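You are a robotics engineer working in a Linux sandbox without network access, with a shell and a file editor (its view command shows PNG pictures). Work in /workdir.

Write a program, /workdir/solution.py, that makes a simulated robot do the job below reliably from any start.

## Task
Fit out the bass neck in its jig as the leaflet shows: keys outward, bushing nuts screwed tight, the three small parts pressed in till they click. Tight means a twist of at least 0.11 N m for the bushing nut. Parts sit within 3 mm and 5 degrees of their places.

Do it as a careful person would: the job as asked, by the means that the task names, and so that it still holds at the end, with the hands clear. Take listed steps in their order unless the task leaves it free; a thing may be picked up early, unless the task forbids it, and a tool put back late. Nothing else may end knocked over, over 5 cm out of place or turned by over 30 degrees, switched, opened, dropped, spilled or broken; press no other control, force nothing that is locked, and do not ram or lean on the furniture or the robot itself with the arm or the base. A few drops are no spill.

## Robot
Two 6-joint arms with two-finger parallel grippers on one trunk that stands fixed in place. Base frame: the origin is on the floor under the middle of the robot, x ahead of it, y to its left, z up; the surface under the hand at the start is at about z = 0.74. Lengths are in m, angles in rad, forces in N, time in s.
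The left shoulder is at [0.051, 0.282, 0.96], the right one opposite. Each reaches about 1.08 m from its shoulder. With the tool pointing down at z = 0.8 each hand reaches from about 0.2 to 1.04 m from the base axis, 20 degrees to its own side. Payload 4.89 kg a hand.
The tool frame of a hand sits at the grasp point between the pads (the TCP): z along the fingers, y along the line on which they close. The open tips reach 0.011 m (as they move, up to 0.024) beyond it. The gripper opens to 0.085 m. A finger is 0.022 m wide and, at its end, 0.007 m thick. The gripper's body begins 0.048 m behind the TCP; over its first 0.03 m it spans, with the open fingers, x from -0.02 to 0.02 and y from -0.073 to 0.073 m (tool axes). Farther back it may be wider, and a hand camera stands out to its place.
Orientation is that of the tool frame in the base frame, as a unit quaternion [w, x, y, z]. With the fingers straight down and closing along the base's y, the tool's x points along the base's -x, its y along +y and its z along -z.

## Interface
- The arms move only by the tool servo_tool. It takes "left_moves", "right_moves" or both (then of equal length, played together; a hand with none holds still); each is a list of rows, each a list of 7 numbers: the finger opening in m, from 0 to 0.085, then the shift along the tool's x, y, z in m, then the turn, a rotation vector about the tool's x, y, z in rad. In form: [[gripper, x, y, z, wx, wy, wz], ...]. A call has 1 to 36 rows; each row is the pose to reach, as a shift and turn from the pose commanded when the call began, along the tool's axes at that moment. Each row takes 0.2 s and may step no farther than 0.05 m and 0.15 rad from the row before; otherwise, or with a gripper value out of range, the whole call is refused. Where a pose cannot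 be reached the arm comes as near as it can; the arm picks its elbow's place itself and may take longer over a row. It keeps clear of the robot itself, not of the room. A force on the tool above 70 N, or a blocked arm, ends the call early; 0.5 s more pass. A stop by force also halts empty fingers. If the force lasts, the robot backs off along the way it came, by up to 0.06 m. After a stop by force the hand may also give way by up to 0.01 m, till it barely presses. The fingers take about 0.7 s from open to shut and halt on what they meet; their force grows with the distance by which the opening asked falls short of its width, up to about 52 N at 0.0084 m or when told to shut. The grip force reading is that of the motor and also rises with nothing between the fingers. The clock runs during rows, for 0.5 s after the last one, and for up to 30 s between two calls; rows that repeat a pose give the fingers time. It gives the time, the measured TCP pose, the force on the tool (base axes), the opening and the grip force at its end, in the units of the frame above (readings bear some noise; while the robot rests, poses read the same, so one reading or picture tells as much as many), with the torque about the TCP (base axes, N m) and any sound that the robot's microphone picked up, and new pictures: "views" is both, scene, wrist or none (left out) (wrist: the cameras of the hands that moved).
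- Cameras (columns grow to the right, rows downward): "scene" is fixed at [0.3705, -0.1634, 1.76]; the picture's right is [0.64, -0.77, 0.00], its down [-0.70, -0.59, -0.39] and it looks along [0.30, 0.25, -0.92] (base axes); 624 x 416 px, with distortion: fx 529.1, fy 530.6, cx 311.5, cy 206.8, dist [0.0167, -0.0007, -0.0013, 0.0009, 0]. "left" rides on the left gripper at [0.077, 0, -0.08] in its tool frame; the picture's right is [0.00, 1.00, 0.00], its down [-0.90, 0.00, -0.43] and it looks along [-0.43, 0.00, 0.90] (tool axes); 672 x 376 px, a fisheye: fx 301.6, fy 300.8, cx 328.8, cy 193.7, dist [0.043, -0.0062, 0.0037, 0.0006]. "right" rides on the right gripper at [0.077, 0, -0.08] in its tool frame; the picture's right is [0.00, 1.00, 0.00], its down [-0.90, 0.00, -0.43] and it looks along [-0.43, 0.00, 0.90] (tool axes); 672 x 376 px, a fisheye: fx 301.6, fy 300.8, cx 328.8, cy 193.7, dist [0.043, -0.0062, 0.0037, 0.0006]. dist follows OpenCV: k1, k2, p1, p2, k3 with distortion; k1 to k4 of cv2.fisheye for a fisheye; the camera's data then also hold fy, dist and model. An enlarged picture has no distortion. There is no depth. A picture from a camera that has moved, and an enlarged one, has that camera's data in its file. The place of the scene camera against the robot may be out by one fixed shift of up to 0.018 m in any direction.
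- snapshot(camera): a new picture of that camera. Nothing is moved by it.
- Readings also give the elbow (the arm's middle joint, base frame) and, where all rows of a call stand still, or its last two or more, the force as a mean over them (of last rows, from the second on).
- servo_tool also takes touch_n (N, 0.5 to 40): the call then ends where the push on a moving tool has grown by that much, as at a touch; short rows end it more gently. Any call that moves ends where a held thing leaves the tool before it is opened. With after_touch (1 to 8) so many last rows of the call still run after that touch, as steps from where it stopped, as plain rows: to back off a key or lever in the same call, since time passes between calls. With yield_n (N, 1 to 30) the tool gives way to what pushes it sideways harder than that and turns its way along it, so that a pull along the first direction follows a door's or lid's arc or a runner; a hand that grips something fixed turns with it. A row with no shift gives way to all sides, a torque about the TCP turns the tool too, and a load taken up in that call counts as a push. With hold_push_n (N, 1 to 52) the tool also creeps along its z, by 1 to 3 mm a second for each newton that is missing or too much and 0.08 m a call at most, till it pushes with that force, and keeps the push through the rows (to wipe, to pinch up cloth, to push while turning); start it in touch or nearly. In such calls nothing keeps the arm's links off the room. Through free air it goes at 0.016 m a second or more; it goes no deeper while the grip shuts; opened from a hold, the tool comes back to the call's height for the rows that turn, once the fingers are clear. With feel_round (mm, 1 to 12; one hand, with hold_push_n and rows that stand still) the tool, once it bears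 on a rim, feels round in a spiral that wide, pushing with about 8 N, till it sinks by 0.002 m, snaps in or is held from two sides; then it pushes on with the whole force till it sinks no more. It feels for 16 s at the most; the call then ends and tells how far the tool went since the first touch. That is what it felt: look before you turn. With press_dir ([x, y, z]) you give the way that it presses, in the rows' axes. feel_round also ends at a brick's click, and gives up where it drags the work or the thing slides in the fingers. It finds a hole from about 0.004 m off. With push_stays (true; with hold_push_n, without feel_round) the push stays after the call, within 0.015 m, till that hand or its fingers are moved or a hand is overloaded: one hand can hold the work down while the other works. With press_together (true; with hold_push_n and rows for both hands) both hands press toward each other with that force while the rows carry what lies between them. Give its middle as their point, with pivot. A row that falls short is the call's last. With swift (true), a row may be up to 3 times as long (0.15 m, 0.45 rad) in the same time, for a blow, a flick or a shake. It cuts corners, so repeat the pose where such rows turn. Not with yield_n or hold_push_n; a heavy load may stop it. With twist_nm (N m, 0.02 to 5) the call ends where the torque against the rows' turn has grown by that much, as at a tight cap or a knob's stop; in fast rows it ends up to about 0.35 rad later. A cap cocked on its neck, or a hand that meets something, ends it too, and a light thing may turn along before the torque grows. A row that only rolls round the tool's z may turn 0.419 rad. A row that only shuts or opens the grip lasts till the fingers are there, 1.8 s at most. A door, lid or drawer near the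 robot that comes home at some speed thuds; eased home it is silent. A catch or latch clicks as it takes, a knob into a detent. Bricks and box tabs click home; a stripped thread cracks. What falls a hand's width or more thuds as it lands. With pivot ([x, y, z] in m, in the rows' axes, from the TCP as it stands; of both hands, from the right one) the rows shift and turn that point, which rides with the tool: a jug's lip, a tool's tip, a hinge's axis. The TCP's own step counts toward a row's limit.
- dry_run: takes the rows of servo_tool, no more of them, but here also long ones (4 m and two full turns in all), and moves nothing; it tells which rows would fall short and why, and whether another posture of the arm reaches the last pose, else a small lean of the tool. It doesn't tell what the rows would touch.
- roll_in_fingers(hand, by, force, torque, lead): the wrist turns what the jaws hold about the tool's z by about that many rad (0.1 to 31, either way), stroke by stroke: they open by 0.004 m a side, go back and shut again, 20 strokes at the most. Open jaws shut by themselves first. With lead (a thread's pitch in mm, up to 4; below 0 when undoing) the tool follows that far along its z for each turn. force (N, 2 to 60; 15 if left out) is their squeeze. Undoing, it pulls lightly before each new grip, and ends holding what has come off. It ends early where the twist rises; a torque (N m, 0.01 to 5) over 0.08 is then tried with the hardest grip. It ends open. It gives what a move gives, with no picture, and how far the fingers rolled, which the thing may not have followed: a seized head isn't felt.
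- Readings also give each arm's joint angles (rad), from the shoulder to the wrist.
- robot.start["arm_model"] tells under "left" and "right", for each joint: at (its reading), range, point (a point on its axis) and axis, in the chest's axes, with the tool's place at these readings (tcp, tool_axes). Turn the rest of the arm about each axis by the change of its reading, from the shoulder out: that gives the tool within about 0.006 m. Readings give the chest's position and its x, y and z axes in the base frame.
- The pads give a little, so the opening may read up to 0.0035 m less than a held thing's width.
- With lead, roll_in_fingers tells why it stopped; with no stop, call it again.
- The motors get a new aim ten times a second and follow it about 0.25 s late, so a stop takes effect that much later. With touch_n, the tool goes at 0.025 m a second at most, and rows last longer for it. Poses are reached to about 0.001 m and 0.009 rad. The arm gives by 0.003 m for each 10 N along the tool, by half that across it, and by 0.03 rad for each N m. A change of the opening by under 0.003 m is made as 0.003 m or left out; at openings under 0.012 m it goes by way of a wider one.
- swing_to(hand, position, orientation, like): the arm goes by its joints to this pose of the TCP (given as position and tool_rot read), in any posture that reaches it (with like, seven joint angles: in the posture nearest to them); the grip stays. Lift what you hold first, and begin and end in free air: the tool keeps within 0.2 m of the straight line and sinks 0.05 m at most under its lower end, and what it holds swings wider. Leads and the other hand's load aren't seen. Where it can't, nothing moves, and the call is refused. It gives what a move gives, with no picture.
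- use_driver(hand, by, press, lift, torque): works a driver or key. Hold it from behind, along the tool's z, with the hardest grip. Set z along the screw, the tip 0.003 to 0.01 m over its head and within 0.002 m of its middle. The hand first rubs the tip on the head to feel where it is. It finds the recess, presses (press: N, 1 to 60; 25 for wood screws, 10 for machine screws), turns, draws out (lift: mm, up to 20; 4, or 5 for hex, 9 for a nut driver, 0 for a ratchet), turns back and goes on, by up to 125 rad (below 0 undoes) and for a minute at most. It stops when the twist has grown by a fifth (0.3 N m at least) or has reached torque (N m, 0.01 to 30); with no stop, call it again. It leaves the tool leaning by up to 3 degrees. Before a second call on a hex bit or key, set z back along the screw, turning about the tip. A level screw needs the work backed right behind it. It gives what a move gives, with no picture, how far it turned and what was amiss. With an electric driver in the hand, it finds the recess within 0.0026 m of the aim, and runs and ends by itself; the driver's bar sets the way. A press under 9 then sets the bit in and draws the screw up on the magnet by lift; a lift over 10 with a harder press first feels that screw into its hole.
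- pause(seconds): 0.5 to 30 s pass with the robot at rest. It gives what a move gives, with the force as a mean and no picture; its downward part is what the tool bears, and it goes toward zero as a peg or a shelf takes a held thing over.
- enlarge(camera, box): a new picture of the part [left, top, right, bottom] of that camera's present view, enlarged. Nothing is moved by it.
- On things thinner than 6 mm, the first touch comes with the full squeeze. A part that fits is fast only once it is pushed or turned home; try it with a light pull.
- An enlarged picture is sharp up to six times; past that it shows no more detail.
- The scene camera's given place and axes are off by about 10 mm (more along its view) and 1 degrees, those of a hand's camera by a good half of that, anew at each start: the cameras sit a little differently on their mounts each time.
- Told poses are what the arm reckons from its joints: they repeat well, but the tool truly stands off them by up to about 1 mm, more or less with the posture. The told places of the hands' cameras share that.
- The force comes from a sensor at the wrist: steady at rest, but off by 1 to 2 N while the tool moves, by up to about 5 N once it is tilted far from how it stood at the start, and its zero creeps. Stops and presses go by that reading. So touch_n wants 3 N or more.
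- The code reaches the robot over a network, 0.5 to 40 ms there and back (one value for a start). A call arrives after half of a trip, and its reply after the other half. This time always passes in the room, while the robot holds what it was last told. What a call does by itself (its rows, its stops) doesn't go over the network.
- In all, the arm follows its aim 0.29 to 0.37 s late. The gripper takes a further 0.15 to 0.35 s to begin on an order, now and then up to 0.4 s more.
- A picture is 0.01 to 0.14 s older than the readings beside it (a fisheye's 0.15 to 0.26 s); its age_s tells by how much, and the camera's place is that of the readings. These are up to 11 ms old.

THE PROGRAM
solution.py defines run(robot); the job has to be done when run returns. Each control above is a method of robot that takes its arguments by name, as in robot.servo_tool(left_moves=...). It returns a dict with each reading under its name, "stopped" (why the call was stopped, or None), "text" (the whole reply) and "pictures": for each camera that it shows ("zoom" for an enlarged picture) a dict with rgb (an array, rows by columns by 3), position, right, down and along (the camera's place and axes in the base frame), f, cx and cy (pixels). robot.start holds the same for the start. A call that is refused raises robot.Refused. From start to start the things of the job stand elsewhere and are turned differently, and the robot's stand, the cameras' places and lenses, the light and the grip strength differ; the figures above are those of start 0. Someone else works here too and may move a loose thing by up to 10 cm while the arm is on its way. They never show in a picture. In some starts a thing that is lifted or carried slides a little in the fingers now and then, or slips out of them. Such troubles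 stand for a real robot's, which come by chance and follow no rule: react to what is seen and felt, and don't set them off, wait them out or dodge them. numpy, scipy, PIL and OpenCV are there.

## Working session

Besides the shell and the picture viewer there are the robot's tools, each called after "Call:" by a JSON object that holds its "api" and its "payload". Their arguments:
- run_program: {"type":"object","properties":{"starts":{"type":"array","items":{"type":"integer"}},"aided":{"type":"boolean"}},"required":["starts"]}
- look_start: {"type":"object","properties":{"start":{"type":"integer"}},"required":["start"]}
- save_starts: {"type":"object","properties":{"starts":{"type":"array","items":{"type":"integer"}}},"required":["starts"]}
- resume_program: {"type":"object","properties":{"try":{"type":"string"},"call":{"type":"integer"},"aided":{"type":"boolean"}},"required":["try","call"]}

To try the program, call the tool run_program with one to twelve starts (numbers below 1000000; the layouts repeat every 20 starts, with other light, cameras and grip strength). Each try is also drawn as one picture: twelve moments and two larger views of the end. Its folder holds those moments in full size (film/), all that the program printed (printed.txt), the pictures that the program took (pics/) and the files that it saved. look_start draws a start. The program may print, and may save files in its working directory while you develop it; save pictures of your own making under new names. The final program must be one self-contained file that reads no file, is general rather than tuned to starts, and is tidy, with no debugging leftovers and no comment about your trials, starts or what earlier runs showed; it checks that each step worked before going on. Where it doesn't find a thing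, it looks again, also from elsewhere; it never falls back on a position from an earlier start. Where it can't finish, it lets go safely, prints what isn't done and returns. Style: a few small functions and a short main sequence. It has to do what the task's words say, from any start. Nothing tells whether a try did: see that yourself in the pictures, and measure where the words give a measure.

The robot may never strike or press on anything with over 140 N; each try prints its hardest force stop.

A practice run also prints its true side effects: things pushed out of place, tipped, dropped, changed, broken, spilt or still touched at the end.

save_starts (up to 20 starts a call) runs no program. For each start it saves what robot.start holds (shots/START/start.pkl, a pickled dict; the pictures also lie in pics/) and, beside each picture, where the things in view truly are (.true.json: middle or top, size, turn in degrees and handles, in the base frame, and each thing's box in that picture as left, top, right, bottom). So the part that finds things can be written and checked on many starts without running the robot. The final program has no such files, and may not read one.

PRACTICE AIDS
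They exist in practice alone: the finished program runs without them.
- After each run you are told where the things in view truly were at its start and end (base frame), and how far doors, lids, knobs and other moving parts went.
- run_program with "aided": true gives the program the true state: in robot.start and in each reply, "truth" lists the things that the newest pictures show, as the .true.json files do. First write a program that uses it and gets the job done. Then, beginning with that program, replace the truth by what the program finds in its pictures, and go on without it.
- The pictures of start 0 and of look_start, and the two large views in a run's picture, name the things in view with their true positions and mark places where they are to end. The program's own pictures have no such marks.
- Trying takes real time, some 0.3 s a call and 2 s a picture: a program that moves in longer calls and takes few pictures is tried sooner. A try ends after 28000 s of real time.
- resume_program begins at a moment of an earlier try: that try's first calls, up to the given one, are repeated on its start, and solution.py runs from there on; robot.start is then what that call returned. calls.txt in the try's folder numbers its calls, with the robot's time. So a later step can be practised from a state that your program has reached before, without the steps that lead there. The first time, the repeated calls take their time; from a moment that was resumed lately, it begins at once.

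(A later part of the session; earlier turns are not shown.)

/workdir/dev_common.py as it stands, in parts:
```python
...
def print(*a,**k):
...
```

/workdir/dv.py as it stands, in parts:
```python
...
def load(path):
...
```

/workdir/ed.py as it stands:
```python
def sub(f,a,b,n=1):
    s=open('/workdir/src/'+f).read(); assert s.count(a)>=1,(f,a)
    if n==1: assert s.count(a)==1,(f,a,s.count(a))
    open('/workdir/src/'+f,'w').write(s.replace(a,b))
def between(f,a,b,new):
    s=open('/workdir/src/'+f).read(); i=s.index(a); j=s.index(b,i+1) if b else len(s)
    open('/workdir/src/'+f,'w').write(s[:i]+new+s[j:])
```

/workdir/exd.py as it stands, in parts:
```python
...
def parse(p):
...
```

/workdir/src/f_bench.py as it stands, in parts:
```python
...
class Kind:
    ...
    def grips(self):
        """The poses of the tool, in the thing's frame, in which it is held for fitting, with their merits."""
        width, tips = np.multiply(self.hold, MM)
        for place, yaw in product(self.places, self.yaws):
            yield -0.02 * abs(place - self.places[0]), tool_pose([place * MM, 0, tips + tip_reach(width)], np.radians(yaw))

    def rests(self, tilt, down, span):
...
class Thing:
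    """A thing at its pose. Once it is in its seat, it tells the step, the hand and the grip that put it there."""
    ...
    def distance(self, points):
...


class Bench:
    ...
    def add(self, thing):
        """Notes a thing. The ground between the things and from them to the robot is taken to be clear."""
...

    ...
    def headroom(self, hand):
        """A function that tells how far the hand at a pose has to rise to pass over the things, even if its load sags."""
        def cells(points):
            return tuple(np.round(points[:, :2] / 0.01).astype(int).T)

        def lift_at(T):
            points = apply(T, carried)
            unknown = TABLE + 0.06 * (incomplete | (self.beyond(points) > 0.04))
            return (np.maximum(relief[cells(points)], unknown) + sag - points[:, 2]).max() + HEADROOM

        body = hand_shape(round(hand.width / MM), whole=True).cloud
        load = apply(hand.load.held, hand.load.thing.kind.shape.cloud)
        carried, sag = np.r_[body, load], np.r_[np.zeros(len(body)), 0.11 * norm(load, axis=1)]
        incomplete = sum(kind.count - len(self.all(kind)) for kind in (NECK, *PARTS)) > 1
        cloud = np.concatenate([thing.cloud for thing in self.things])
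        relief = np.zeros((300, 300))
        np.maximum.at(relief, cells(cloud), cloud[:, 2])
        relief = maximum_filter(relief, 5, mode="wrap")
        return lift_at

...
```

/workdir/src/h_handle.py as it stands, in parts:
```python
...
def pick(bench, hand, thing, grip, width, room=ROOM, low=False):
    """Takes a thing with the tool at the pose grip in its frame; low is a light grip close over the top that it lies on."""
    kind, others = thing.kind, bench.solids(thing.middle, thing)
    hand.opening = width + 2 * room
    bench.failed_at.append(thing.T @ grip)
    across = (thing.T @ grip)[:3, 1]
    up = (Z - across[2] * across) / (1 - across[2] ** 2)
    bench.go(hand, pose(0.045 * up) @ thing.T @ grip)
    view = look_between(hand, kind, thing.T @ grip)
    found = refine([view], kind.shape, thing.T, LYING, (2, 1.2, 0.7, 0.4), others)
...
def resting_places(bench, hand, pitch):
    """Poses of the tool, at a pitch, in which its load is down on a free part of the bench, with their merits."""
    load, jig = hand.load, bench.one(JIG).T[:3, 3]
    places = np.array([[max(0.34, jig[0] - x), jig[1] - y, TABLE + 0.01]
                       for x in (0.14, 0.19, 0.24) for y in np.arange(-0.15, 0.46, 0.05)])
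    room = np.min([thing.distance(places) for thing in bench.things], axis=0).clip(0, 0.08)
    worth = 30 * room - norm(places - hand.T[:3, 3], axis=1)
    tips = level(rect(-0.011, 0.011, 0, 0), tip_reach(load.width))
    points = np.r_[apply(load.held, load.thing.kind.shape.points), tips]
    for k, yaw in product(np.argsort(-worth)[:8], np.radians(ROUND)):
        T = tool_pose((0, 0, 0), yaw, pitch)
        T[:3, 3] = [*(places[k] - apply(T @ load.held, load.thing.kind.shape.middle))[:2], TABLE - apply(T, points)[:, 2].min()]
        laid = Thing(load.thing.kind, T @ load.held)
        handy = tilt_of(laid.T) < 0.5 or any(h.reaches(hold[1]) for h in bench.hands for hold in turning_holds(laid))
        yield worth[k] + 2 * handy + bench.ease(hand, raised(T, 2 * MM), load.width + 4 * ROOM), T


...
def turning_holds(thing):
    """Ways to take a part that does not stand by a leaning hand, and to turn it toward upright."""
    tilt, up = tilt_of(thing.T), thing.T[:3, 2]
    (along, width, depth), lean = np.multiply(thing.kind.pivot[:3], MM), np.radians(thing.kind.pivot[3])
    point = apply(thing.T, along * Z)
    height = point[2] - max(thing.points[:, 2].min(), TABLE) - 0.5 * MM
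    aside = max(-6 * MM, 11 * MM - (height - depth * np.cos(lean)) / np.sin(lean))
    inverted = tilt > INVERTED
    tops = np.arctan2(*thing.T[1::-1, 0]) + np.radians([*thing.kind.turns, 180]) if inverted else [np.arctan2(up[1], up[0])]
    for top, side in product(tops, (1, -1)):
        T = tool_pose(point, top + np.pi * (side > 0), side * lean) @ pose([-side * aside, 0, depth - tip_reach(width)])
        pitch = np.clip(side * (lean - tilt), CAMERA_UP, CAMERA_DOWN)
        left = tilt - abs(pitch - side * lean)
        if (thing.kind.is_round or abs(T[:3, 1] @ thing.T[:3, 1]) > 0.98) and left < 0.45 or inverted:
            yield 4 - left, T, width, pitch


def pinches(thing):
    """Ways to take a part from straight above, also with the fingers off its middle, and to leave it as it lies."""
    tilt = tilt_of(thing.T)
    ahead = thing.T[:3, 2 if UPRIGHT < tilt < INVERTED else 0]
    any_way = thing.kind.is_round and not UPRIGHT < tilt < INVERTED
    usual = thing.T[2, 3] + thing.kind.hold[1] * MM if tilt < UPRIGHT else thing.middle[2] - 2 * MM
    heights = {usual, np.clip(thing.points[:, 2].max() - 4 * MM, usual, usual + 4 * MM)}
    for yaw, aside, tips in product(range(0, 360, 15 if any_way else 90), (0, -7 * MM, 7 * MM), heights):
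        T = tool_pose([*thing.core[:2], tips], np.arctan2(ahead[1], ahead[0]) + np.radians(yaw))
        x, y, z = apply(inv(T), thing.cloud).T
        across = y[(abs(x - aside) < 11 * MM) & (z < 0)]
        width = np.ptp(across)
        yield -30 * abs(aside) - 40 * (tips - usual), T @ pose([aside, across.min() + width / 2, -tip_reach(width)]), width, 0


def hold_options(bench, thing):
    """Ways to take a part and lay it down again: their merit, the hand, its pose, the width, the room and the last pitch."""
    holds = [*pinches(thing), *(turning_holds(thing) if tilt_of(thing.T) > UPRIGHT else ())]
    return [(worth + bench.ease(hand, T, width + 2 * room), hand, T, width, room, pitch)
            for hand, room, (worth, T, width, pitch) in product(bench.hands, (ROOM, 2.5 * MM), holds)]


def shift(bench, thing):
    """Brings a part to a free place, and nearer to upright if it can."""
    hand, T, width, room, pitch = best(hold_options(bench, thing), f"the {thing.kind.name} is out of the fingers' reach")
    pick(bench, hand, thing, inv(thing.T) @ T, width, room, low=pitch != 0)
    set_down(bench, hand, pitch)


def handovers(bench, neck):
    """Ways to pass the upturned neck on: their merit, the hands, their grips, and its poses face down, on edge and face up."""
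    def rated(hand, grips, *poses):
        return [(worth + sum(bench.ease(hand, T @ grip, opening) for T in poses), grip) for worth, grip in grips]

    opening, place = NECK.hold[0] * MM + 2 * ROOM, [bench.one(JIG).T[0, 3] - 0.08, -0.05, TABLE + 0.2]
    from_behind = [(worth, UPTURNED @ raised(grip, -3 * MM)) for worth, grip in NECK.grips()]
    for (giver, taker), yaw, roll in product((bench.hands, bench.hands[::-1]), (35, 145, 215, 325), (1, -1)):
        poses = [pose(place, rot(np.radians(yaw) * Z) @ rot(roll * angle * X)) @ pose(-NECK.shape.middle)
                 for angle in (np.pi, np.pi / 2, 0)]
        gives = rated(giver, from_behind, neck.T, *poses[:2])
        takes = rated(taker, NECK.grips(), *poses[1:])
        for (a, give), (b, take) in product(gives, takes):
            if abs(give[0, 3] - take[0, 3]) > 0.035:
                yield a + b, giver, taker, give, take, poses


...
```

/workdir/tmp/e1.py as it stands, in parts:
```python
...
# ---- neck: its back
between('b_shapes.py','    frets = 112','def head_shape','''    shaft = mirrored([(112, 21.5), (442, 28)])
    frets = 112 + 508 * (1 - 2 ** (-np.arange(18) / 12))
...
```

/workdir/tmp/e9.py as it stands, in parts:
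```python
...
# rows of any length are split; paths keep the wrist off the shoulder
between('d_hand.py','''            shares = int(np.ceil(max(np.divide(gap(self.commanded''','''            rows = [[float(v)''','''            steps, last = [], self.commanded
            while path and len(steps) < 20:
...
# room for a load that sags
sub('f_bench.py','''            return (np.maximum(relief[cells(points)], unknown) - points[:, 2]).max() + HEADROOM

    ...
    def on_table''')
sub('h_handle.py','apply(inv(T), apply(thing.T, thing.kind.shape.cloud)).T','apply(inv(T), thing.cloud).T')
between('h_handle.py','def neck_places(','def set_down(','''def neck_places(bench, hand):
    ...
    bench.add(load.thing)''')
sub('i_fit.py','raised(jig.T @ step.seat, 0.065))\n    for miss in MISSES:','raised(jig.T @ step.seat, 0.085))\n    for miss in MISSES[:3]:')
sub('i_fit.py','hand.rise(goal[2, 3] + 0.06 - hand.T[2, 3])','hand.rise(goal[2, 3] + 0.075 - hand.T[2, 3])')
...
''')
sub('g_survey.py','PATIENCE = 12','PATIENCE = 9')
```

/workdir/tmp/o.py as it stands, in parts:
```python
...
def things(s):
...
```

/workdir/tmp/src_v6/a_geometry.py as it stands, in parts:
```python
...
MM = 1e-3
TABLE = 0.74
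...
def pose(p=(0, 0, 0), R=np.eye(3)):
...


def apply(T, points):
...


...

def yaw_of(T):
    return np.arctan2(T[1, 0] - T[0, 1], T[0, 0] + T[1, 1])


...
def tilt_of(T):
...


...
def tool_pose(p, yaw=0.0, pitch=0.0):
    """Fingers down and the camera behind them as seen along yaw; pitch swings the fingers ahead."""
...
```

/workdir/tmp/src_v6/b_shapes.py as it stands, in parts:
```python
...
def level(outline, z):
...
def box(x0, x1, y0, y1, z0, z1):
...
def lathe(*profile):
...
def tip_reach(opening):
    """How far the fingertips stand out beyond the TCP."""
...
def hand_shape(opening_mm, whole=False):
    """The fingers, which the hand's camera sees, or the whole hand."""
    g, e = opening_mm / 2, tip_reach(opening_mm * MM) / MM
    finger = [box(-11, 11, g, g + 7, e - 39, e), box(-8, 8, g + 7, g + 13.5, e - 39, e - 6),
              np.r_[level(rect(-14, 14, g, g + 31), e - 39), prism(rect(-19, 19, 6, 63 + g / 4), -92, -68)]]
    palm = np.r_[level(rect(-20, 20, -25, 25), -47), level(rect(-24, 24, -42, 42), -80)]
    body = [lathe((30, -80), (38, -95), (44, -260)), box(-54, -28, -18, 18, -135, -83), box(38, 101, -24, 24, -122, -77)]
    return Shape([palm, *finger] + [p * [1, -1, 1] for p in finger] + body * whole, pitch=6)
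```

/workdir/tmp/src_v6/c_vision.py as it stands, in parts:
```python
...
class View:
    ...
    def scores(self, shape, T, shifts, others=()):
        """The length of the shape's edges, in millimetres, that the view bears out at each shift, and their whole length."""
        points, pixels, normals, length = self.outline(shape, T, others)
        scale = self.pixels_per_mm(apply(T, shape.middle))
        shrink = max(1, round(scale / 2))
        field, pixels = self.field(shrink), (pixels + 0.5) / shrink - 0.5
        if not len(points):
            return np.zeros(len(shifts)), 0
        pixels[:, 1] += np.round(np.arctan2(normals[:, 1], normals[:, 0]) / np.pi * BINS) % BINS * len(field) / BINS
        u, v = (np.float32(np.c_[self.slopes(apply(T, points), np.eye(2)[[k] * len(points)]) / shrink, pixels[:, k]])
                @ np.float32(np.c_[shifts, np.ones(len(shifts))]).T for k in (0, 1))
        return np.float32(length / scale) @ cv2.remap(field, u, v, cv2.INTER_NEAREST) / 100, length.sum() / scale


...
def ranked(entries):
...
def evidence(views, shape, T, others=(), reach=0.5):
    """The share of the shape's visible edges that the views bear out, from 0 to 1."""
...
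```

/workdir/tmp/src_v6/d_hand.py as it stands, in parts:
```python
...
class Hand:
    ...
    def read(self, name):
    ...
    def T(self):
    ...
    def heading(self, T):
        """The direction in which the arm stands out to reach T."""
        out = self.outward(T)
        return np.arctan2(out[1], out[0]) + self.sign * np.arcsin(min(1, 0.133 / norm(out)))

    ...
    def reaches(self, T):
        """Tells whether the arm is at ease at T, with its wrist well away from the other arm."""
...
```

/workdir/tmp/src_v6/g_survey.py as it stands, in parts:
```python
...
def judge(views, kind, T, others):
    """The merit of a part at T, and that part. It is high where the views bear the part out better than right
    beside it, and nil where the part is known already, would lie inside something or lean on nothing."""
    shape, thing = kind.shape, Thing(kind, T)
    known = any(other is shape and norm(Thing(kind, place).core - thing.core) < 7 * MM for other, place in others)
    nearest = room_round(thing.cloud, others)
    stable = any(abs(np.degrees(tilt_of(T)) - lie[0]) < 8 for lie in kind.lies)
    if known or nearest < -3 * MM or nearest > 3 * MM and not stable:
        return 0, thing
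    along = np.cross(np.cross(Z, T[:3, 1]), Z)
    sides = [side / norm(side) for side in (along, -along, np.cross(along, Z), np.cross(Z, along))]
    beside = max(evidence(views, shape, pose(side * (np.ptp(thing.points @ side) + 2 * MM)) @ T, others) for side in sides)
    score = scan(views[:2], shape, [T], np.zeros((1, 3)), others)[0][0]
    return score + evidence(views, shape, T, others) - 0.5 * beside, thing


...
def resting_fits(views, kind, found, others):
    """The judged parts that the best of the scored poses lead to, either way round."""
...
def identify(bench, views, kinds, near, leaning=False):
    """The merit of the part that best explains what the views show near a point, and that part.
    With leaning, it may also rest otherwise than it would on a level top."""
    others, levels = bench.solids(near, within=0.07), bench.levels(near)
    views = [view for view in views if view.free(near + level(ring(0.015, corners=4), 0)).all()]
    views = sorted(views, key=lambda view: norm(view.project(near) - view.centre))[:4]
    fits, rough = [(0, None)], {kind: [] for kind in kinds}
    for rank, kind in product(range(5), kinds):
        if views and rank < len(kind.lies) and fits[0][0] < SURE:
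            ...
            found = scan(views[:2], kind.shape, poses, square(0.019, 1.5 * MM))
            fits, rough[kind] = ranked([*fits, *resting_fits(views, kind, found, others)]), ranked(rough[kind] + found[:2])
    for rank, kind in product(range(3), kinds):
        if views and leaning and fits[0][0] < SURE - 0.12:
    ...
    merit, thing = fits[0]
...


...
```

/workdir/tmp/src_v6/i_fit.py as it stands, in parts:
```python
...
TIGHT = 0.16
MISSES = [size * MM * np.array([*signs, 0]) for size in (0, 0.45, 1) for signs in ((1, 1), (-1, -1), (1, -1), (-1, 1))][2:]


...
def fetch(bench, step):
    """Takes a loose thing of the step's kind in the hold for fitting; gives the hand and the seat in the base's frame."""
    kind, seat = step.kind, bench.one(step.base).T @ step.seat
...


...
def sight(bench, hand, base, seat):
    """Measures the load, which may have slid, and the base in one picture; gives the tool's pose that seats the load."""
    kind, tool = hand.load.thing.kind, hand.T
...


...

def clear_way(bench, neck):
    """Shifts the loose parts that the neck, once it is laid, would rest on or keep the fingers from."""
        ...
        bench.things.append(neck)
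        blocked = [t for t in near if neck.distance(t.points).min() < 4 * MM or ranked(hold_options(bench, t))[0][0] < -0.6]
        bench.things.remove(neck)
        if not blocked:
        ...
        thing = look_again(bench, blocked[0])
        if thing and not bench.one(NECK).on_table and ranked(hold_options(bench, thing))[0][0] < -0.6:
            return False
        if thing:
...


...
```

```bash
cd /workdir && python3 - <<'E'
from ed import sub
sub('b_shapes.py',"""    body = [lathe((30, -80), (38, -95), (44, -260)), box(-54, -28, -18, 18, -135, -83), box(38, 101, -24, 24, -122, -77)]
""","""    body = [lathe((30, -80), (38, -95), (44, -260)),
            box(-54, -28, -18, 18, -135, -83), box(38, 101, -24, 24, -122, -77)]
""")
sub('c_vision.py','"""The length of the shape\'s edges, in millimetres, that the view bears out at each shift, and their whole length."""','"""The millimetres of the shape\'s edges that the view bears out at each shift, and their whole length."""')
sub('f_bench.py',"""            yield -0.02 * abs(place - self.places[0]), tool_pose([place * MM, 0, tips + tip_reach(width)], np.radians(yaw))
""","""            grip = tool_pose([place * MM, 0, tips + tip_reach(width)], np.radians(yaw))
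            yield -0.02 * abs(place - self.places[0]), grip
""")
sub('f_bench.py','"""A function that tells how far the hand at a pose has to rise to pass over the things, even if its load sags."""','"""A function that tells how far the hand at a pose has to rise for its sagging load to clear the things."""')
sub('g_survey.py',"""    beside = max(evidence(views, shape, pose(side * (np.ptp(thing.points @ side) + 2 * MM)) @ T, others) for side in sides)
""","""    shifts = [side * (np.ptp(thing.points @ side) + 2 * MM) for side in sides]
    beside = max(evidence(views, shape, pose(shift) @ T, others) for shift in shifts)
""")
sub('g_survey.py',"""            fits, rough[kind] = ranked([*fits, *resting_fits(views, kind, found, others)]), ranked(rough[kind] + found[:2])
""","""            fits = ranked([*fits, *resting_fits(views, kind, found, others)])
            rough[kind] = ranked(rough[kind] + found[:2])
""")
sub('h_handle.py','"""Takes a thing with the tool at the pose grip in its frame; low is a light grip close over the top that it lies on."""','"""Takes a thing with the tool at the pose grip in its frame; low is a light grip close over what it lies on."""')
sub('h_handle.py',"""        T[:3, 3] = [*(places[k] - apply(T @ load.held, load.thing.kind.shape.middle))[:2], TABLE - apply(T, points)[:, 2].min()]
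        laid = Thing(load.thing.kind, T @ load.held)
        handy = tilt_of(laid.T) < 0.5 or any(h.reaches(hold[1]) for h in bench.hands for hold in turning_holds(laid))
""","""        middle = apply(T @ load.held, load.thing.kind.shape.middle)
        T[:3, 3] = [*(places[k] - middle)[:2], TABLE - apply(T, points)[:, 2].min()]
        laid = Thing(load.thing.kind, T @ load.held)
        handy = tilt_of(laid.T) < 0.5 or any(h.reaches(hold[1]) for h in bench.hands for hold in turning_holds(laid))
""")
sub('h_handle.py',"""    tops = np.arctan2(*thing.T[1::-1, 0]) + np.radians([*thing.kind.turns, 180]) if inverted else [np.arctan2(up[1], up[0])]
""","""    tops = bearing(thing.T[:3, 0]) + np.radians([*thing.kind.turns, 180]) if inverted else [bearing(up)]
""")
sub('h_handle.py',"np.arctan2(ahead[1], ahead[0]) + np.radians(yaw))","bearing(ahead) + np.radians(yaw))")
sub('d_hand.py',"np.arctan2(out[1], out[0]) + self.sign","bearing(out) + self.sign")
sub('a_geometry.py',"""def yaw_of(T):""","""def bearing(vector):
    return np.arctan2(vector[1], vector[0])


def yaw_of(T):""")
sub('h_handle.py',"""        yield -30 * abs(aside) - 40 * (tips - usual), T @ pose([aside, across.min() + width / 2, -tip_reach(width)]), width, 0
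""","""        T = T @ pose([aside, across.min() + width / 2, -tip_reach(width)])
        yield -30 * abs(aside) - 40 * (tips - usual), T, width, 0
""")
sub('h_handle.py','"""Ways to take a part and lay it down again: their merit, the hand, its pose, the width, the room and the last pitch."""','"""Ways to take a part and lay it down again: their merit, the hand, its pose, width, room and last pitch."""')
sub('h_handle.py','''f"the {thing.kind.name} is out of the fingers' reach")''','''f"the {thing.kind.name} cannot be gripped")''')
sub('h_handle.py','"""Ways to pass the upturned neck on: their merit, the hands, their grips, and its poses face down, on edge and face up."""','"""Ways to pass the upturned neck on: their merit, the hands, their grips, and its poses down, on edge and up."""')
sub('i_fit.py',"""MISSES = [size * MM * np.array([*signs, 0]) for size in (0, 0.45, 1) for signs in ((1, 1), (-1, -1), (1, -1), (-1, 1))][2:]
""","""CORNERS = level([(1, 1), (-1, -1), (1, -1), (-1, 1)], 0)
MISSES = np.r_[np.zeros((2, 3)), 0.45 * CORNERS, CORNERS] * MM
""")
sub('i_fit.py','"""Takes a loose thing of the step\'s kind in the hold for fitting; gives the hand and the seat in the base\'s frame."""','"""Takes a loose thing of the step\'s kind, ready for fitting; gives the hand and the seat in the base\'s frame."""')
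sub('i_fit.py','"""Measures the load, which may have slid, and the base in one picture; gives the tool\'s pose that seats the load."""','"""Measures the load, which may have slid, and the base in one picture; gives the tool\'s pose that seats it."""')
sub('i_fit.py',"""        blocked = [t for t in near if neck.distance(t.points).min() < 4 * MM or ranked(hold_options(bench, t))[0][0] < -0.6]
""","""        blocked = [thing for thing in near if neck.distance(thing.points).min() < 4 * MM or hemmed_in(bench, thing)]
""")
sub('i_fit.py',"and ranked(hold_options(bench, thing))[0][0] < -0.6:\n            return False","and hemmed_in(bench, thing):\n            return False")
sub('i_fit.py',"""def clear_way(bench, neck):""","""def hemmed_in(bench, thing):
    return ranked(hold_options(bench, thing))[0][0] < -0.6


def clear_way(bench, neck):""")
E
python3 build.py final && awk 'length>120 {print FNR": "length": "$0}' solution.py
python3 - <<'E'
import ast,re
s=open('/workdir/solution.py').read(); t=ast.parse(s)
names=set()
for n in ast.walk(t):
    if isinstance(n,(ast.FunctionDef,ast.ClassDef)): names.add(n.name)
    if isinstance(n,ast.Import): names|={(a.asname or a.name) for a in n.names}
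    if isinstance(n,ast.ImportFrom): names|={a.name for a in n.names}
for n in t.body:
    if isinstance(n,ast.Assign):
        for x in ast.walk(n.targets[0]):
            if isinstance(x,ast.Name): names.add(x.id)
print([n for n in names if len(re.findall(r'\b'+n+r'\b',s))<2])
import builtins, symtable
import importlib.util
sp=importlib.util.spec_from_file_location('s','/workdir/solution.py'); m=importlib.util.module_from_spec(sp); import sys; sys.modules['s']=m; sp.loader.exec_module(m)
def walk(tb):
    for sy in tb.get_symbols():
        if sy.is_global() and sy.is_referenced() and not hasattr(m,sy.get_name()) and not hasattr(builtins,sy.get_name()): print('undefined',sy.get_name(),tb.get_name())
    for c in tb.get_children(): walk(c)
walk(symtable.symtable(s,'s','exec'))
print(m.MISSES)
E
sed -n 20,32p solution.py; grep -n "def shift\|shift(" solution.py
```

```text
['run']
[[ 0.       0.       0.     ]
 [ 0.       0.       0.     ]
 [ 0.00045  0.00045  0.     ]
 [-0.00045 -0.00045  0.     ]
 [ 0.00045 -0.00045  0.     ]
 [-0.00045  0.00045  0.     ]
 [ 0.001    0.001    0.     ]
 [-0.001   -0.001    0.     ]
 [ 0.001   -0.001    0.     ]
 [-0.001    0.001    0.     ]]
TABLE = 0.74
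X, Y, Z = np.eye(3)
DOWN = np.diag([-1.0, 1.0, -1.0])


class Trouble(Exception):
    """A step has not gone as it should."""


# ---------------------------------------------------------------- poses

def rot(vector):
    return Rotation.from_rotvec(vector).as_matrix()
1363:def shift(bench, thing):
1483:        shift(bench, thing)
1641:            shift(bench, thing)
```

```bash
cd /workdir && python3 - <<'E'
from ed import sub
sub('g_survey.py',"""    shifts = [side * (np.ptp(thing.points @ side) + 2 * MM) for side in sides]
    beside = max(evidence(views, shape, pose(shift) @ T, others) for shift in shifts)
""","""    offsets = [side * (np.ptp(thing.points @ side) + 2 * MM) for side in sides]
    beside = max(evidence(views, shape, pose(offset) @ T, others) for offset in offsets)
""")
E
python3 build.py final; cp solution.py tmp/final_v1.py
```

```text
(no output)
```

Call:
{"api": "run_program", "payload": {"starts": [105,114,119,112,103,101], "aided": false}}

```text
start 105: the program ran to its end; ended at 2502 s after 1065 calls; force stops 0; side effects: none; picture: runs/032_start105/film.png
truly, at the start (base frame, m): bass neck middle [0.685, -0.231, 0.752], turned -94.0 degrees; machine head middle [0.382, -0.097, 0.766], turned -55.0 degrees; machine head middle [0.349, -0.331, 0.766], turned 10.0 degrees; machine head middle [0.362, -0.19, 0.766], turned 147.0 degrees; machine head middle [0.478, -0.421, 0.766], turned 104.0 degrees; bushing nut middle [0.4, 0.245, 0.748], turned 8.0 degrees; bushing nut middle [0.57, -0.014, 0.76], turned 109.0 degrees; bushing nut middle [0.395, 0.305, 0.748], turned 28.0 degrees; bushing nut middle [0.563, -0.068, 0.76], turned 129.0 degrees; string nut middle [0.752, 0.244, 0.743], turned 106.0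 degrees; truss rod cover middle [0.718, 0.142, 0.744], turned -106.0 degrees; string retainer middle [0.403, 0.069, 0.749], turned 49.0 degrees; orange t-shirt middle [0.628, -0.676, 0.776], its own corners (two of the hem, then the upper outer ends) [[0.549, -0.68, 0.745], [0.621, -0.672, 0.745], [0.677, -0.774, 0.745], [0.573, -0.599, 0.745]], the middle of its top edge [0.712, -0.699, 0.749], 21% lying open; white tub middle [0.625, -0.685, 0.775], turned -90.0 degrees; parts board middle [0.526, 0.254, 0.749], turned -86.0 degrees; sticker roll middle [0.405, -0.74, 0.814], turned -90.0 degrees
truly, at the end (base frame, m): bass neck middle [0.563, -0.088, 0.785], turned -90.0 degrees; machine head middle [0.61, 0.128, 0.784], turned -90.0 degrees; machine head middle [0.61, 0.075, 0.785], turned -93.0 degrees; machine head middle [0.514, 0.129, 0.784], turned 88.0 degrees; machine head middle [0.514, 0.077, 0.785], turned 88.0 degrees; bushing nut middle [0.537, 0.128, 0.789], turned 105.0 degrees; bushing nut middle [0.587, 0.128, 0.789], turned 109.0 degrees; bushing nut middle [0.587, 0.076, 0.789], turned 47.0 degrees; bushing nut middle [0.537, 0.076, 0.789], turned 105.0 degrees; string nut middle [0.563, -0.007, 0.796], turned -90.0 degrees; truss rod cover middle [0.563, 0.021, 0.786], turned -91.0 degrees; string retainer middle [0.563, 0.05, 0.789], turned 75.0 degrees; sticker roll middle [0.405, -0.74, 0.814], turned -90.0 degrees; clothes brush middle [0.315, -0.725, 0.818], turned -82.0 degrees; folded orange t-shirt middle [0.357, -0.727, 0.792], turned -90.0 degrees; folded orange t-shirt middle [0.37, -0.728, 0.771], turned -89.0 degrees
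Trouble: the bushing nut has slipped out
The neck is fitted out.

start 114: the program ran to its end; ended at 2380 s after 1018 calls; force stops 0; side effects: none; picture: runs/032_start114/film.png
truly, at the start (base frame, m): bass neck middle [0.79, -0.339, 0.752], turned -97.0 degrees; machine head middle [0.399, 0.04, 0.766], turned 52.0 degrees; machine head middle [0.571, -0.373, 0.766], turned 123.0 degrees; machine head middle [0.439, -0.405, 0.766], turned 55.0 degrees; machine head middle [0.594, -0.511, 0.766], turned 118.0 degrees; bushing nut middle [0.771, 0.031, 0.748], turned 18.0 degrees; bushing nut middle [0.521, 0.108, 0.75], turned 134.0 degrees; bushing nut middle [0.656, -0.177, 0.76], turned 23.0 degrees; bushing nut middle [0.506, -0.082, 0.748], turned -144.0 degrees; string nut middle [0.697, 0.183, 0.755], turned 105.0 degrees; truss rod cover middle [0.869, 0.029, 0.744], turned 135.0 degrees; string retainer middle [0.45, -0.123, 0.749], turned -156.0 degrees; parts board middle [0.634, 0.137, 0.749], turned -91.0 degrees; orange t-shirt middle [0.728, -0.776, 0.776], its own corners (two of the hem, then the upper outer ends) [[0.649, -0.781, 0.745], [0.721, -0.772, 0.745], [0.777, -0.874, 0.745], [0.673, -0.699, 0.745]], the middle of its top edge [0.812, -0.799, 0.749], 21% lying open; white tub middle [0.725, -0.785, 0.775], turned -90.0 degrees; sticker roll middle [0.505, -0.84, 0.814], turned -90.0 degrees
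truly, at the end (base frame, m): bass neck middle [0.663, -0.189, 0.785], turned -90.0 degrees; machine head middle [0.71, 0.027, 0.784], turned -91.0 degrees; machine head middle [0.614, 0.028, 0.784], turned 89.0 degrees; machine head middle [0.71, -0.025, 0.785], turned -92.0 degrees; machine head middle [0.614, -0.023, 0.785], turned 87.0 degrees; bushing nut middle [0.687, 0.027, 0.789], turned -15.0 degrees; bushing nut middle [0.637, -0.024, 0.789], turned -77.0 degrees; bushing nut middle [0.687, -0.024, 0.789], turned 46.0 degrees; bushing nut middle [0.637, 0.028, 0.789], turned -136.0 degrees; string nut middle [0.663, -0.107, 0.796], turned 90.0 degrees; truss rod cover middle [0.663, -0.079, 0.786], turned -90.0 degrees; string retainer middle [0.663, -0.05, 0.789], turned 179.0 degrees; clothes brush middle [0.415, -0.825, 0.818], turned -82.0 degrees; folded orange t-shirt middle [0.457, -0.827, 0.792], turned -90.0 degrees; sticker roll middle [0.505, -0.84, 0.814], turned -90.0 degrees; folded orange t-shirt middle [0.47, -0.828, 0.771], turned -89.0 degrees
The neck is fitted out.

start 119: the program ran to its end; ended at 5132 s after 2068 calls; force stops 0; side effects: none; picture: runs/032_start119/film.png
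truly, at the start (base frame, m): bass neck middle [0.693, -0.236, 0.752], turned -91.0 degrees; machine head middle [0.422, -0.105, 0.766], turned -173.0 degrees; machine head middle [0.392, -0.011, 0.766], turned 177.0 degrees; machine head middle [0.392, -0.254, 0.766], turned 57.0 degrees; machine head middle [0.483, -0.341, 0.766], turned 79.0 degrees; bushing nut middle [0.397, 0.165, 0.748], turned -89.0 degrees; bushing nut middle [0.691, 0.214, 0.748], turned 100.0 degrees; bushing nut middle [0.612, 0.005, 0.75], turned 134.0 degrees; bushing nut middle [0.739, 0.073, 0.748], turned -141.0 degrees; string nut middle [0.636, 0.301, 0.754], turned 4.0 degrees; truss rod cover middle [0.546, -0.018, 0.756], turned -87.0 degrees; string retainer middle [0.324, 0.141, 0.749], turned 38.0 degrees; parts board middle [0.544, 0.248, 0.749], turned -86.0 degrees; bass body middle [0.586, 0.527, 0.767], turned -90.0 degrees; bass body leaflet middle [0.874, 0.52, 0.879], turned -90.0 degrees
truly, at the end (base frame, m): bass neck middle [0.563, -0.089, 0.785], turned -90.0 degrees; machine head middle [0.514, 0.128, 0.785], turned 88.0 degrees; machine head middle [0.61, 0.128, 0.784], turned -91.0 degrees; machine head middle [0.61, 0.075, 0.785], turned -92.0 degrees; machine head middle [0.514, 0.076, 0.785], turned 91.0 degrees; bushing nut middle [0.537, 0.128, 0.789], turned -133.0 degrees; bushing nut middle [0.587, 0.128, 0.789], turned 48.0 degrees; bushing nut middle [0.373, 0.05, 0.75], turned 108.0 degrees; bushing nut middle [0.587, 0.076, 0.789], turned 166.0 degrees; string nut middle [0.636, 0.301, 0.754], turned 4.0 degrees; truss rod cover middle [0.424, -0.048, 0.744], turned -60.0 degrees; string retainer middle [0.324, 0.141, 0.749], turned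 38.0 degrees; sticker roll middle [0.405, -0.74, 0.814], turned -90.0 degrees; clothes brush middle [0.315, -0.725, 0.818], turned -82.0 degrees; folded orange t-shirt middle [0.357, -0.727, 0.792], turned -90.0 degrees; folded orange t-shirt middle [0.37, -0.728, 0.771], turned -89.0 degrees
Trouble: no loose bushing nut is found
Trouble: no loose bushing nut is found
Trouble: no loose bushing nut is found
Trouble: no loose bushing nut is found
Trouble: no loose bushing nut is found
Trouble: no loose bushing nut is found
Trouble: no loose bushing nut is found
Trouble: no loose bushing nut is found
Trouble: no loose bushing nut is found
Trouble: no loose bushing nut is found
Not done: bushing nut, string nut, truss rod cover, string retainer

start 112: the program ran to its end; ended at 2395 s after 1037 calls; force stops 0; side effects: none; picture: runs/032_start112/film.png
truly, at the start (base frame, m): bass neck middle [0.8, -0.173, 0.752], turned -85.0 degrees; machine head middle [0.397, 0.278, 0.766], turned 99.0 degrees; machine head middle [0.421, -0.175, 0.766], turned -144.0 degrees; machine head middle [0.593, -0.088, 0.766], turned -16.0 degrees; machine head middle [0.515, 0.016, 0.766], turned -27.0 degrees; bushing nut middle [0.599, 0.231, 0.748], turned -16.0 degrees; bushing nut middle [0.494, 0.209, 0.748], turned -48.0 degrees; bushing nut middle [0.661, -0.071, 0.76], turned -174.0 degrees; bushing nut middle [0.808, 0.127, 0.748], turned -6.0 degrees; string nut middle [0.409, 0.328, 0.743], turned 80.0 degrees; truss rod cover middle [0.87, 0.162, 0.744], turned -61.0 degrees; string retainer middle [0.861, 0.294, 0.749], turned -107.0 degrees; parts board middle [0.632, 0.313, 0.749], turned -95.0 degrees; bass body middle [0.686,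 0.577, 0.767], turned -90.0 degrees; bass body leaflet middle [0.974, 0.57, 0.879], turned -90.0 degrees
truly, at the end (base frame, m): bass neck middle [0.663, -0.038, 0.785], turned -90.0 degrees; machine head middle [0.614, 0.179, 0.784], turned 88.0 degrees; machine head middle [0.614, 0.127, 0.785], turned 88.0 degrees; machine head middle [0.71, 0.125, 0.785], turned -93.0 degrees; machine head middle [0.71, 0.177, 0.784], turned -92.0 degrees; bushing nut middle [0.687, 0.126, 0.789], turned 76.0 degrees; bushing nut middle [0.637, 0.178, 0.789], turned -45.0 degrees; bushing nut middle [0.637, 0.126, 0.789], turned -102.0 degrees; bushing nut middle [0.687, 0.178, 0.789], turned 15.0 degrees; string nut middle [0.663, 0.043, 0.796], turned -90.0 degrees; truss rod cover middle [0.663, 0.071, 0.786], turned -90.0 degrees; string retainer middle [0.663, 0.1, 0.789], turned -135.0 degrees; clothes brush middle [0.415, -0.675, 0.818], turned -82.0 degrees; sticker roll middle [0.505, -0.69, 0.814], turned -90.0 degrees; folded orange t-shirt middle [0.457, -0.677, 0.792], turned -90.0 degrees; folded orange t-shirt middle [0.47, -0.678, 0.771], turned -89.0 degrees
Trouble: the jig is not ready for the neck
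The neck is fitted out.

start 103: the program ran to its end; ended at 2746 s after 1195 calls; force stops 0; side effects: none; picture: runs/032_start103/film.png
truly, at the start (base frame, m): bass neck middle [0.692, -0.246, 0.752], turned -91.0 degrees; machine head middle [0.438, -0.227, 0.766], turned 109.0 degrees; machine head middle [0.498, -0.041, 0.766], turned 15.0 degrees; machine head middle [0.342, -0.303, 0.766], turned 36.0 degrees; machine head middle [0.448, -0.135, 0.766], turned 50.0 degrees; bushing nut middle [0.667, 0.138, 0.748], turned -4.0 degrees; bushing nut middle [0.57, 0.211, 0.76], turned -52.0 degrees; bushing nut middle [0.578, -0.103, 0.76], turned -61.0 degrees; bushing nut middle [0.413, 0.028, 0.748], turned -152.0 degrees; string nut middle [0.345, 0.099, 0.743], turned 102.0 degrees; truss rod cover middle [0.428, 0.119, 0.744], turned 54.0 degrees; string retainer middle [0.379, -0.114, 0.749], turned -111.0 degrees; parts board middle [0.622, 0.246, 0.749], turned -103.0 degrees
truly, at the end (base frame, m): bass neck middle [0.563, -0.088, 0.785], turned -90.0 degrees; machine head middle [0.61, 0.075, 0.785], turned -93.0 degrees; machine head middle [0.61, 0.127, 0.784], turned -92.0 degrees; machine head middle [0.514, 0.076, 0.785], turned 89.0 degrees; machine head middle [0.514, 0.129, 0.784], turned 88.0 degrees; bushing nut middle [0.587, 0.076, 0.789], turned -11.0 degrees; bushing nut middle [0.587, 0.128, 0.789], turned -73.0 degrees; bushing nut middle [0.537, 0.076, 0.789], turned -73.0 degrees; bushing nut middle [0.537, 0.128, 0.789], turned -134.0 degrees; string nut middle [0.563, -0.007, 0.796], turned 89.0 degrees; truss rod cover middle [0.563, 0.021, 0.786], turned -90.0 degrees; string retainer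 middle [0.563, 0.05, 0.789], turned 30.0 degrees; sticker roll middle [0.405, -0.74, 0.814], turned -90.0 degrees; clothes brush middle [0.315, -0.725, 0.818], turned -82.0 degrees; folded orange t-shirt middle [0.357, -0.727, 0.792], turned -90.0 degrees; folded orange t-shirt middle [0.37, -0.728, 0.771], turned -89.0 degrees
Trouble: the machine head has slipped out
Trouble: the string retainer has slipped out
The neck is fitted out.

start 101: the program ran to its end; ended at 5995 s after 2542 calls; force stops 0; side effects: none; picture: runs/032_start101/film.png
truly, at the start (base frame, m): bass neck middle [0.742, -0.24, 0.752], turned -85.0 degrees; machine head middle [0.763, 0.128, 0.766], turned 165.0 degrees; machine head middle [0.475, -0.115, 0.766], turned -92.0 degrees; machine head middle [0.554, -0.455, 0.766], turned -148.0 degrees; machine head middle [0.374, -0.211, 0.766], turned 12.0 degrees; bushing nut middle [0.543, -0.026, 0.748], turned -145.0 degrees; bushing nut middle [0.631, 0.267, 0.76], turned 134.0 degrees; bushing nut middle [0.512, 0.313, 0.748], turned 36.0 degrees; bushing nut middle [0.463, 0.306, 0.748], turned -179.0 degrees; string nut middle [0.823, 0.215, 0.743], turned -65.0 degrees; truss rod cover middle [0.751, 0.208, 0.744], turned -14.0 degrees; string retainer middle [0.362, 0.329, 0.749], turned 64.0 degrees; parts board middle [0.595, 0.245, 0.749], turned -90.0 degrees; orange t-shirt middle [0.678, -0.676, 0.776], its own corners (two of the hem, then the upper outer ends) [[0.599, -0.68, 0.745], [0.671, -0.672, 0.745], [0.727, -0.774, 0.745], [0.623, -0.599, 0.745]], the middle of its top edge [0.762, -0.699, 0.749], 21% lying open
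truly, at the end (base frame, m): bass neck middle [0.613, -0.088, 0.785], turned -90.0 degrees; machine head middle [0.66, 0.127, 0.785], turned -92.0 degrees; machine head middle [0.564, 0.129, 0.784], turned 88.0 degrees; machine head middle [0.564, 0.076, 0.785], turned 89.0 degrees; machine head middle [0.66, 0.075, 0.785], turned -93.0 degrees; bushing nut middle [0.587, 0.128, 0.789], turned 167.0 degrees; bushing nut middle [0.637, 0.128, 0.789], turned 58.0 degrees; bushing nut middle [0.637, 0.076, 0.789], turned -16.0 degrees; bushing nut middle [0.587, 0.076, 0.789], turned 47.0 degrees; string nut middle [0.612, -0.007, 0.796], turned 90.0 degrees; truss rod cover middle [0.419, 0.205, 0.75], turned 1.0 degrees; string retainer middle [0.362, 0.329, 0.749], turned 64.0 degrees; clothes brush middle [0.365, -0.725, 0.818], turned -82.0 degrees; sticker roll middle [0.455, -0.74, 0.814], turned -90.0 degrees; folded orange t-shirt middle [0.407, -0.727, 0.792], turned -90.0 degrees; folded orange t-shirt middle [0.42, -0.728, 0.771], turned -89.0 degrees
Trouble: the bushing nut is not in the hand
Trouble: the bushing nut has not come down tight
Trouble: the bushing nut has slipped out
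Trouble: the string nut is not in the hand
Trouble: the string nut has slipped out
Trouble: the string nut is not in the hand
Trouble: the string nut is not in the hand
Trouble: the string nut is not in the hand
Trouble: the string nut is not in the hand
Trouble: the truss rod cover sits askew in the fingers
Trouble: no loose truss rod cover is found
Trouble: no loose truss rod cover is found
Trouble: no loose truss rod cover is found
Trouble: no loose truss rod cover is found
Trouble: no loose truss rod cover is found
Trouble: no loose truss rod cover is found
Trouble: no loose truss rod cover is found
Trouble: no loose truss rod cover is found
Trouble: no loose truss rod cover is found
Not done: truss rod cover, string retainer
```

```bash
cd /workdir; ls runs | tail -8; ls runs/032_start101 | head; ls runs/032_start101/pics | wc -l; ls runs/032_start101/pics | head -8; head -c 1500 runs/032_start101/calls.txt; cat runs/032_start101/printed.txt
```

```text
030_start69
031_start70
032_start101
032_start103
032_start105
032_start112
032_start114
032_start119
calls.txt
film
film.png
pics
printed.txt
solution.py
1566
000_left.json
000_left.png
000_right.json
000_right.png
000_scene.json
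000_scene.png
007_zoom.json
007_zoom.png
1 4.7 s servo_tool
2 5.6 s servo_tool
3 10.2 s servo_tool
4 11.7 s servo_tool
5 11.7 s enlarge
6 16.8 s servo_tool
7 20.2 s servo_tool
8 20.3 s enlarge
9 24.7 s servo_tool
10 24.8 s enlarge
11 29.4 s servo_tool
12 29.5 s enlarge
13 33.9 s servo_tool
14 34.0 s enlarge
15 36.2 s servo_tool
16 36.3 s enlarge
17 40.7 s servo_tool
18 40.8 s enlarge
19 45.4 s servo_tool
20 45.5 s enlarge
21 49.9 s servo_tool
22 50.0 s enlarge
23 54.6 s servo_tool
24 56.9 s servo_tool
25 56.9 s enlarge
26 59.6 s servo_tool
27 59.6 s enlarge
28 63.5 s servo_tool
29 63.5 s enlarge
30 68.2 s servo_tool
31 70.1 s servo_tool
32 70.1 s enlarge
33 76.0 s servo_tool
34 79.1 s servo_tool
35 83.8 s servo_tool
36 85.8 s servo_tool
37 85.8 s enlarge
38 90.9 s servo_tool
39 92.5 s servo_tool
40 92.6 s enlarge
41 97.0 s servo_tool
42 97.1 s enlarge
43 101.8 s servo_tool
44 101.8 s enlarge
45 106.2 s servo_tool
46 106.3 s enlarge
47 108.5 s servo_tool
48 108.6 s enlarge
49 113.0 s servo_tool
50 113.1 s enlarge
51 117.8 s servo_tool
52 117.8 s enlarge
53 122.2 s servo_tool
54 122.3 s enlarge
55 127.0 s servo_tool
56 129.2 s servo_tool
57 129.2 s enlarge
58 131.9 s servo_tool
59 131.9 s enlarge
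60 135.8 s servo_tool
61 135.8 s enlarge
62 140.5 s servo_tool
63 142.4 s servo_tool
64 142.4 s enlarge
65 148.3 s servo_tool
66 150.4 s servo_tool
67 153.7 s servo_tool
68 153.7 s enlarge
69 156.3 s servo_tool
70 156.4 s enlarge
71 159.0 s servo_tool
72 159.1 s enlarge
73 161.1 s servo_tool
74 161.2 s enlarge
75 163.8 s servTrouble: the bushing nut is not in the hand
Trouble: the bushing nut has not come down tight
Trouble: the bushing nut has slipped out
Trouble: the string nut is not in the hand
Trouble: the string nut has slipped out
Trouble: the string nut is not in the hand
Trouble: the string nut is not in the hand
Trouble: the string nut is not in the hand
Trouble: the string nut is not in the hand
Trouble: the truss rod cover sits askew in the fingers
Trouble: no loose truss rod cover is found
Trouble: no loose truss rod cover is found
Trouble: no loose truss rod cover is found
Trouble: no loose truss rod cover is found
Trouble: no loose truss rod cover is found
Trouble: no loose truss rod cover is found
Trouble: no loose truss rod cover is found
Trouble: no loose truss rod cover is found
Trouble: no loose truss rod cover is found
Not done: truss rod cover, string retainer
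```

```bash
cd /workdir && cat runs/032_start101/pics/007_zoom.json; echo; ls runs/032_start101/film; grep -c . runs/032_start101/calls.txt; grep -n roll runs/032_start101/calls.txt; cat dv.py | head -60; cat tmp/v.py
```

```text
{"position": [0.5368, 0.1003, 1.1512], "right": [0.0016, 1.0, -0.0016], "down": [0.9122, -0.0009, 0.4095], "along": [0.4095, -0.0021, -0.9122], "f": 474.0, "cx": 335.3, "cy": 468.8, "age_s": 0.211}
00_0s.png
01_84s.png
02_234s.png
03_477s.png
04_897s.png
05_1354s.png
06_2166s.png
07_2978s.png
08_3662s.png
09_4302s.png
10_5318s.png
11_5995s.png
2542
496:496 1019.6 s roll_in_fingers
505:505 1081.5 s roll_in_fingers
532:532 1175.8 s roll_in_fingers
536:536 1214.2 s roll_in_fingers
589:589 1354.4 s roll_in_fingers
599:599 1427.5 s roll_in_fingers
607:607 1470.3 s roll_in_fingers
695:695 1674.7 s roll_in_fingers
705:705 1746.9 s roll_in_fingers
715:715 1791.5 s roll_in_fingers
771:771 1941.0 s roll_in_fingers
781:781 2013.0 s roll_in_fingers
791:791 2057.3 s roll_in_fingers
"dev helpers"
import pickle, json, time
import numpy as np, cv2
from prog import *
np.set_printoptions(suppress=True,precision=4,linewidth=170)
def sheet(name,ims,cols=3,scale=1.0):
    ims=[cv2.resize(i,None,fx=scale,fy=scale,interpolation=cv2.INTER_AREA if scale<1 else cv2.INTER_CUBIC) for i in ims]
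    h=max(i.shape[0] for i in ims); w=max(i.shape[1] for i in ims); rows=(len(ims)+cols-1)//cols
    M=np.zeros((h*rows,w*min(cols,len(ims)),3),np.uint8)
    for k,i in enumerate(ims): M[(k//cols)*h:(k//cols)*h+i.shape[0],(k%cols)*w:(k%cols)*w+i.shape[1]]=i
    cv2.imwrite(name,M[...,::-1])
def draw(v,items,k=1,im=None,others=()):
    im=cv2.resize(v.rgb,None,fx=k,fy=k,interpolation=cv2.INTER_CUBIC) if im is None else im
    cols=[(255,0,255),(0,255,0),(0,255,255),(255,255,0),(255,80,0)]
    for n,(shape,T) in enumerate(items):
        for p in v.outline(shape,T,others)[1]: cv2.circle(im,tuple(int(round(16*((c+.5)*k-.5))) for c in p),9,cols[n%5],-1,cv2.LINE_AA,4)
    return im
def cut(v,im,P,half,k=1):
    c=(v.project(P)*k).astype(int); im=cv2.copyMakeBorder(im,half,half,half,half,0); c=np.clip(c,0,im.shape[0]-2*half)
    return im[c[1]:c[1]+2*half,c[0]:c[0]+2*half]
class FakeHand:
    def __init__(s): s.world,s.mount,s.white,s.width=np.eye(4),np.zeros(6),np.ones(3),.085
def load(path):
    d=pickle.load(open(path,'rb')); V=[]; H={'left':FakeHand(),'right':FakeHand()}
    for side in H:
        px=np.concatenate([q['pic']['rgb'][::8,::8].reshape(-1,3) for q in d['views'] if q['side']==side and q['tag']=='survey'] or [d['start']['pictures'][side]['rgb'].reshape(-1,3)])
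        H[side].white=np.median(px,0)
    for q in d['views']:
        H[q['side']].width=q['width']; v=View(q['pic'],q['tool'][:3,:3],H[q['side']]); v.side,v.tag=q['side'],q['tag']; V.append(v)
    return d,V,H
def recorded(run,idx=None):
    R=pickle.load(open(f'/workdir/runs/{run}/views.pkl','rb')); out=[]
    for i in (range(len(R)) if idx is None else idx):
        q=R[i]; h=FakeHand(); h.__dict__.update(q); C=q['told_tool']@q['on_tool']
        v=View(dict(rgb=cv2.imread(f'/workdir/runs/{run}/v{i:03d}.png')[...,::-1].copy(),f=q['f'],cx=q['centre'][0],cy=q['centre'][1],position=C[:3,3],right=C[:3,0],down=C[:3,1],along=C[:3,2]),q['told_tool'][:3,:3],h)
        v.side,v.target,v.span,v.n,v.call=q['side'],q['target'],q['span'],i,q['call']; out.append(v)
    return out
import glob,sys
sys.path.insert(0,'/workdir/tmp')
def rundir(s): return [p.split('/')[-1] for p in sorted(glob.glob(f'/workdir/runs/02[01]_start{s}'))][0]
def state(s): return pickle.load(open(f'/workdir/runs/{rundir(s)}/state.pkl','rb'))
def cal_views(s,side):
    R=pickle.load(open(f'/workdir/runs/{rundir(s)}/views.pkl','rb')); st=state(s)
    idx=[i for i in range(st['first']) if R[i]['side']==side]; V=recorded(rundir(s),idx)
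    for v in V: v.white=[h['white'] for h in st['hands'] if h['side']==side][0]
    return V
def mm(v): return (np.asarray(v)*1e3).round(2)
def pp(T): return f"{mm(T[:3,3])} yaw {np.degrees(yaw_of(T)):.2f} tilt {np.degrees(tilt_of(T)):.2f}"
def survey_views(s):
    st=state(s); C=pickle.load(open('/workdir/tmp/cals.pkl','rb'))[s]; T=C['right'][1]; jig=pose([*T[:2,3],TABLE],rot(yaw_of(T)*Z))
    n=len(pickle.load(open(f'/workdir/runs/{rundir(s)}/views.pkl','rb'))); V=recorded(rundir(s),range(st['first'],n))
    for v in V: v.place(pose(jig[:3,3]-C[v.side][1][:3,3]),C[v.side][0])
    return V,jig
def truth(s):
    from o import things
    return things(s%20)
def bench_of(s,J):
    B=pickle.load(open('/workdir/tmp/bigs.pkl','rb'))[s]; b=Bench.__new__(Bench); b.hands=[]
    b.things=[Thing(JIG,J),Thing(NECK,B["bass neck"]),Thing(BOARD,B["parts board"])]; return b
SMALL={k.name:k for k in PARTS}
import sys,glob; sys.path.insert(0,'/workdir')
from dv import *
# v.py run scale cols idx...   (d-prefixed index = overlay)
run,scale,cols=sys.argv[1],float(sys.argv[2]),int(sys.argv[3]); ims=[]
for a in sys.argv[4:]:
    r=run
    if ':' in a: r,a=a.split(':')
    f=glob.glob(f'/workdir/runs/{r}/d{int(a[1:]):03d}_*')[0] if a[0]=='d' else f'/workdir/runs/{r}/v{int(a):03d}.png'
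    im=cv2.imread(f)[...,::-1].copy(); cv2.putText(im,a,(5,30),0,1,(255,255,0),2); ims.append(im)
print([i.shape for i in ims]); sheet('/workdir/tmp/a.png',ims,cols,scale)
```

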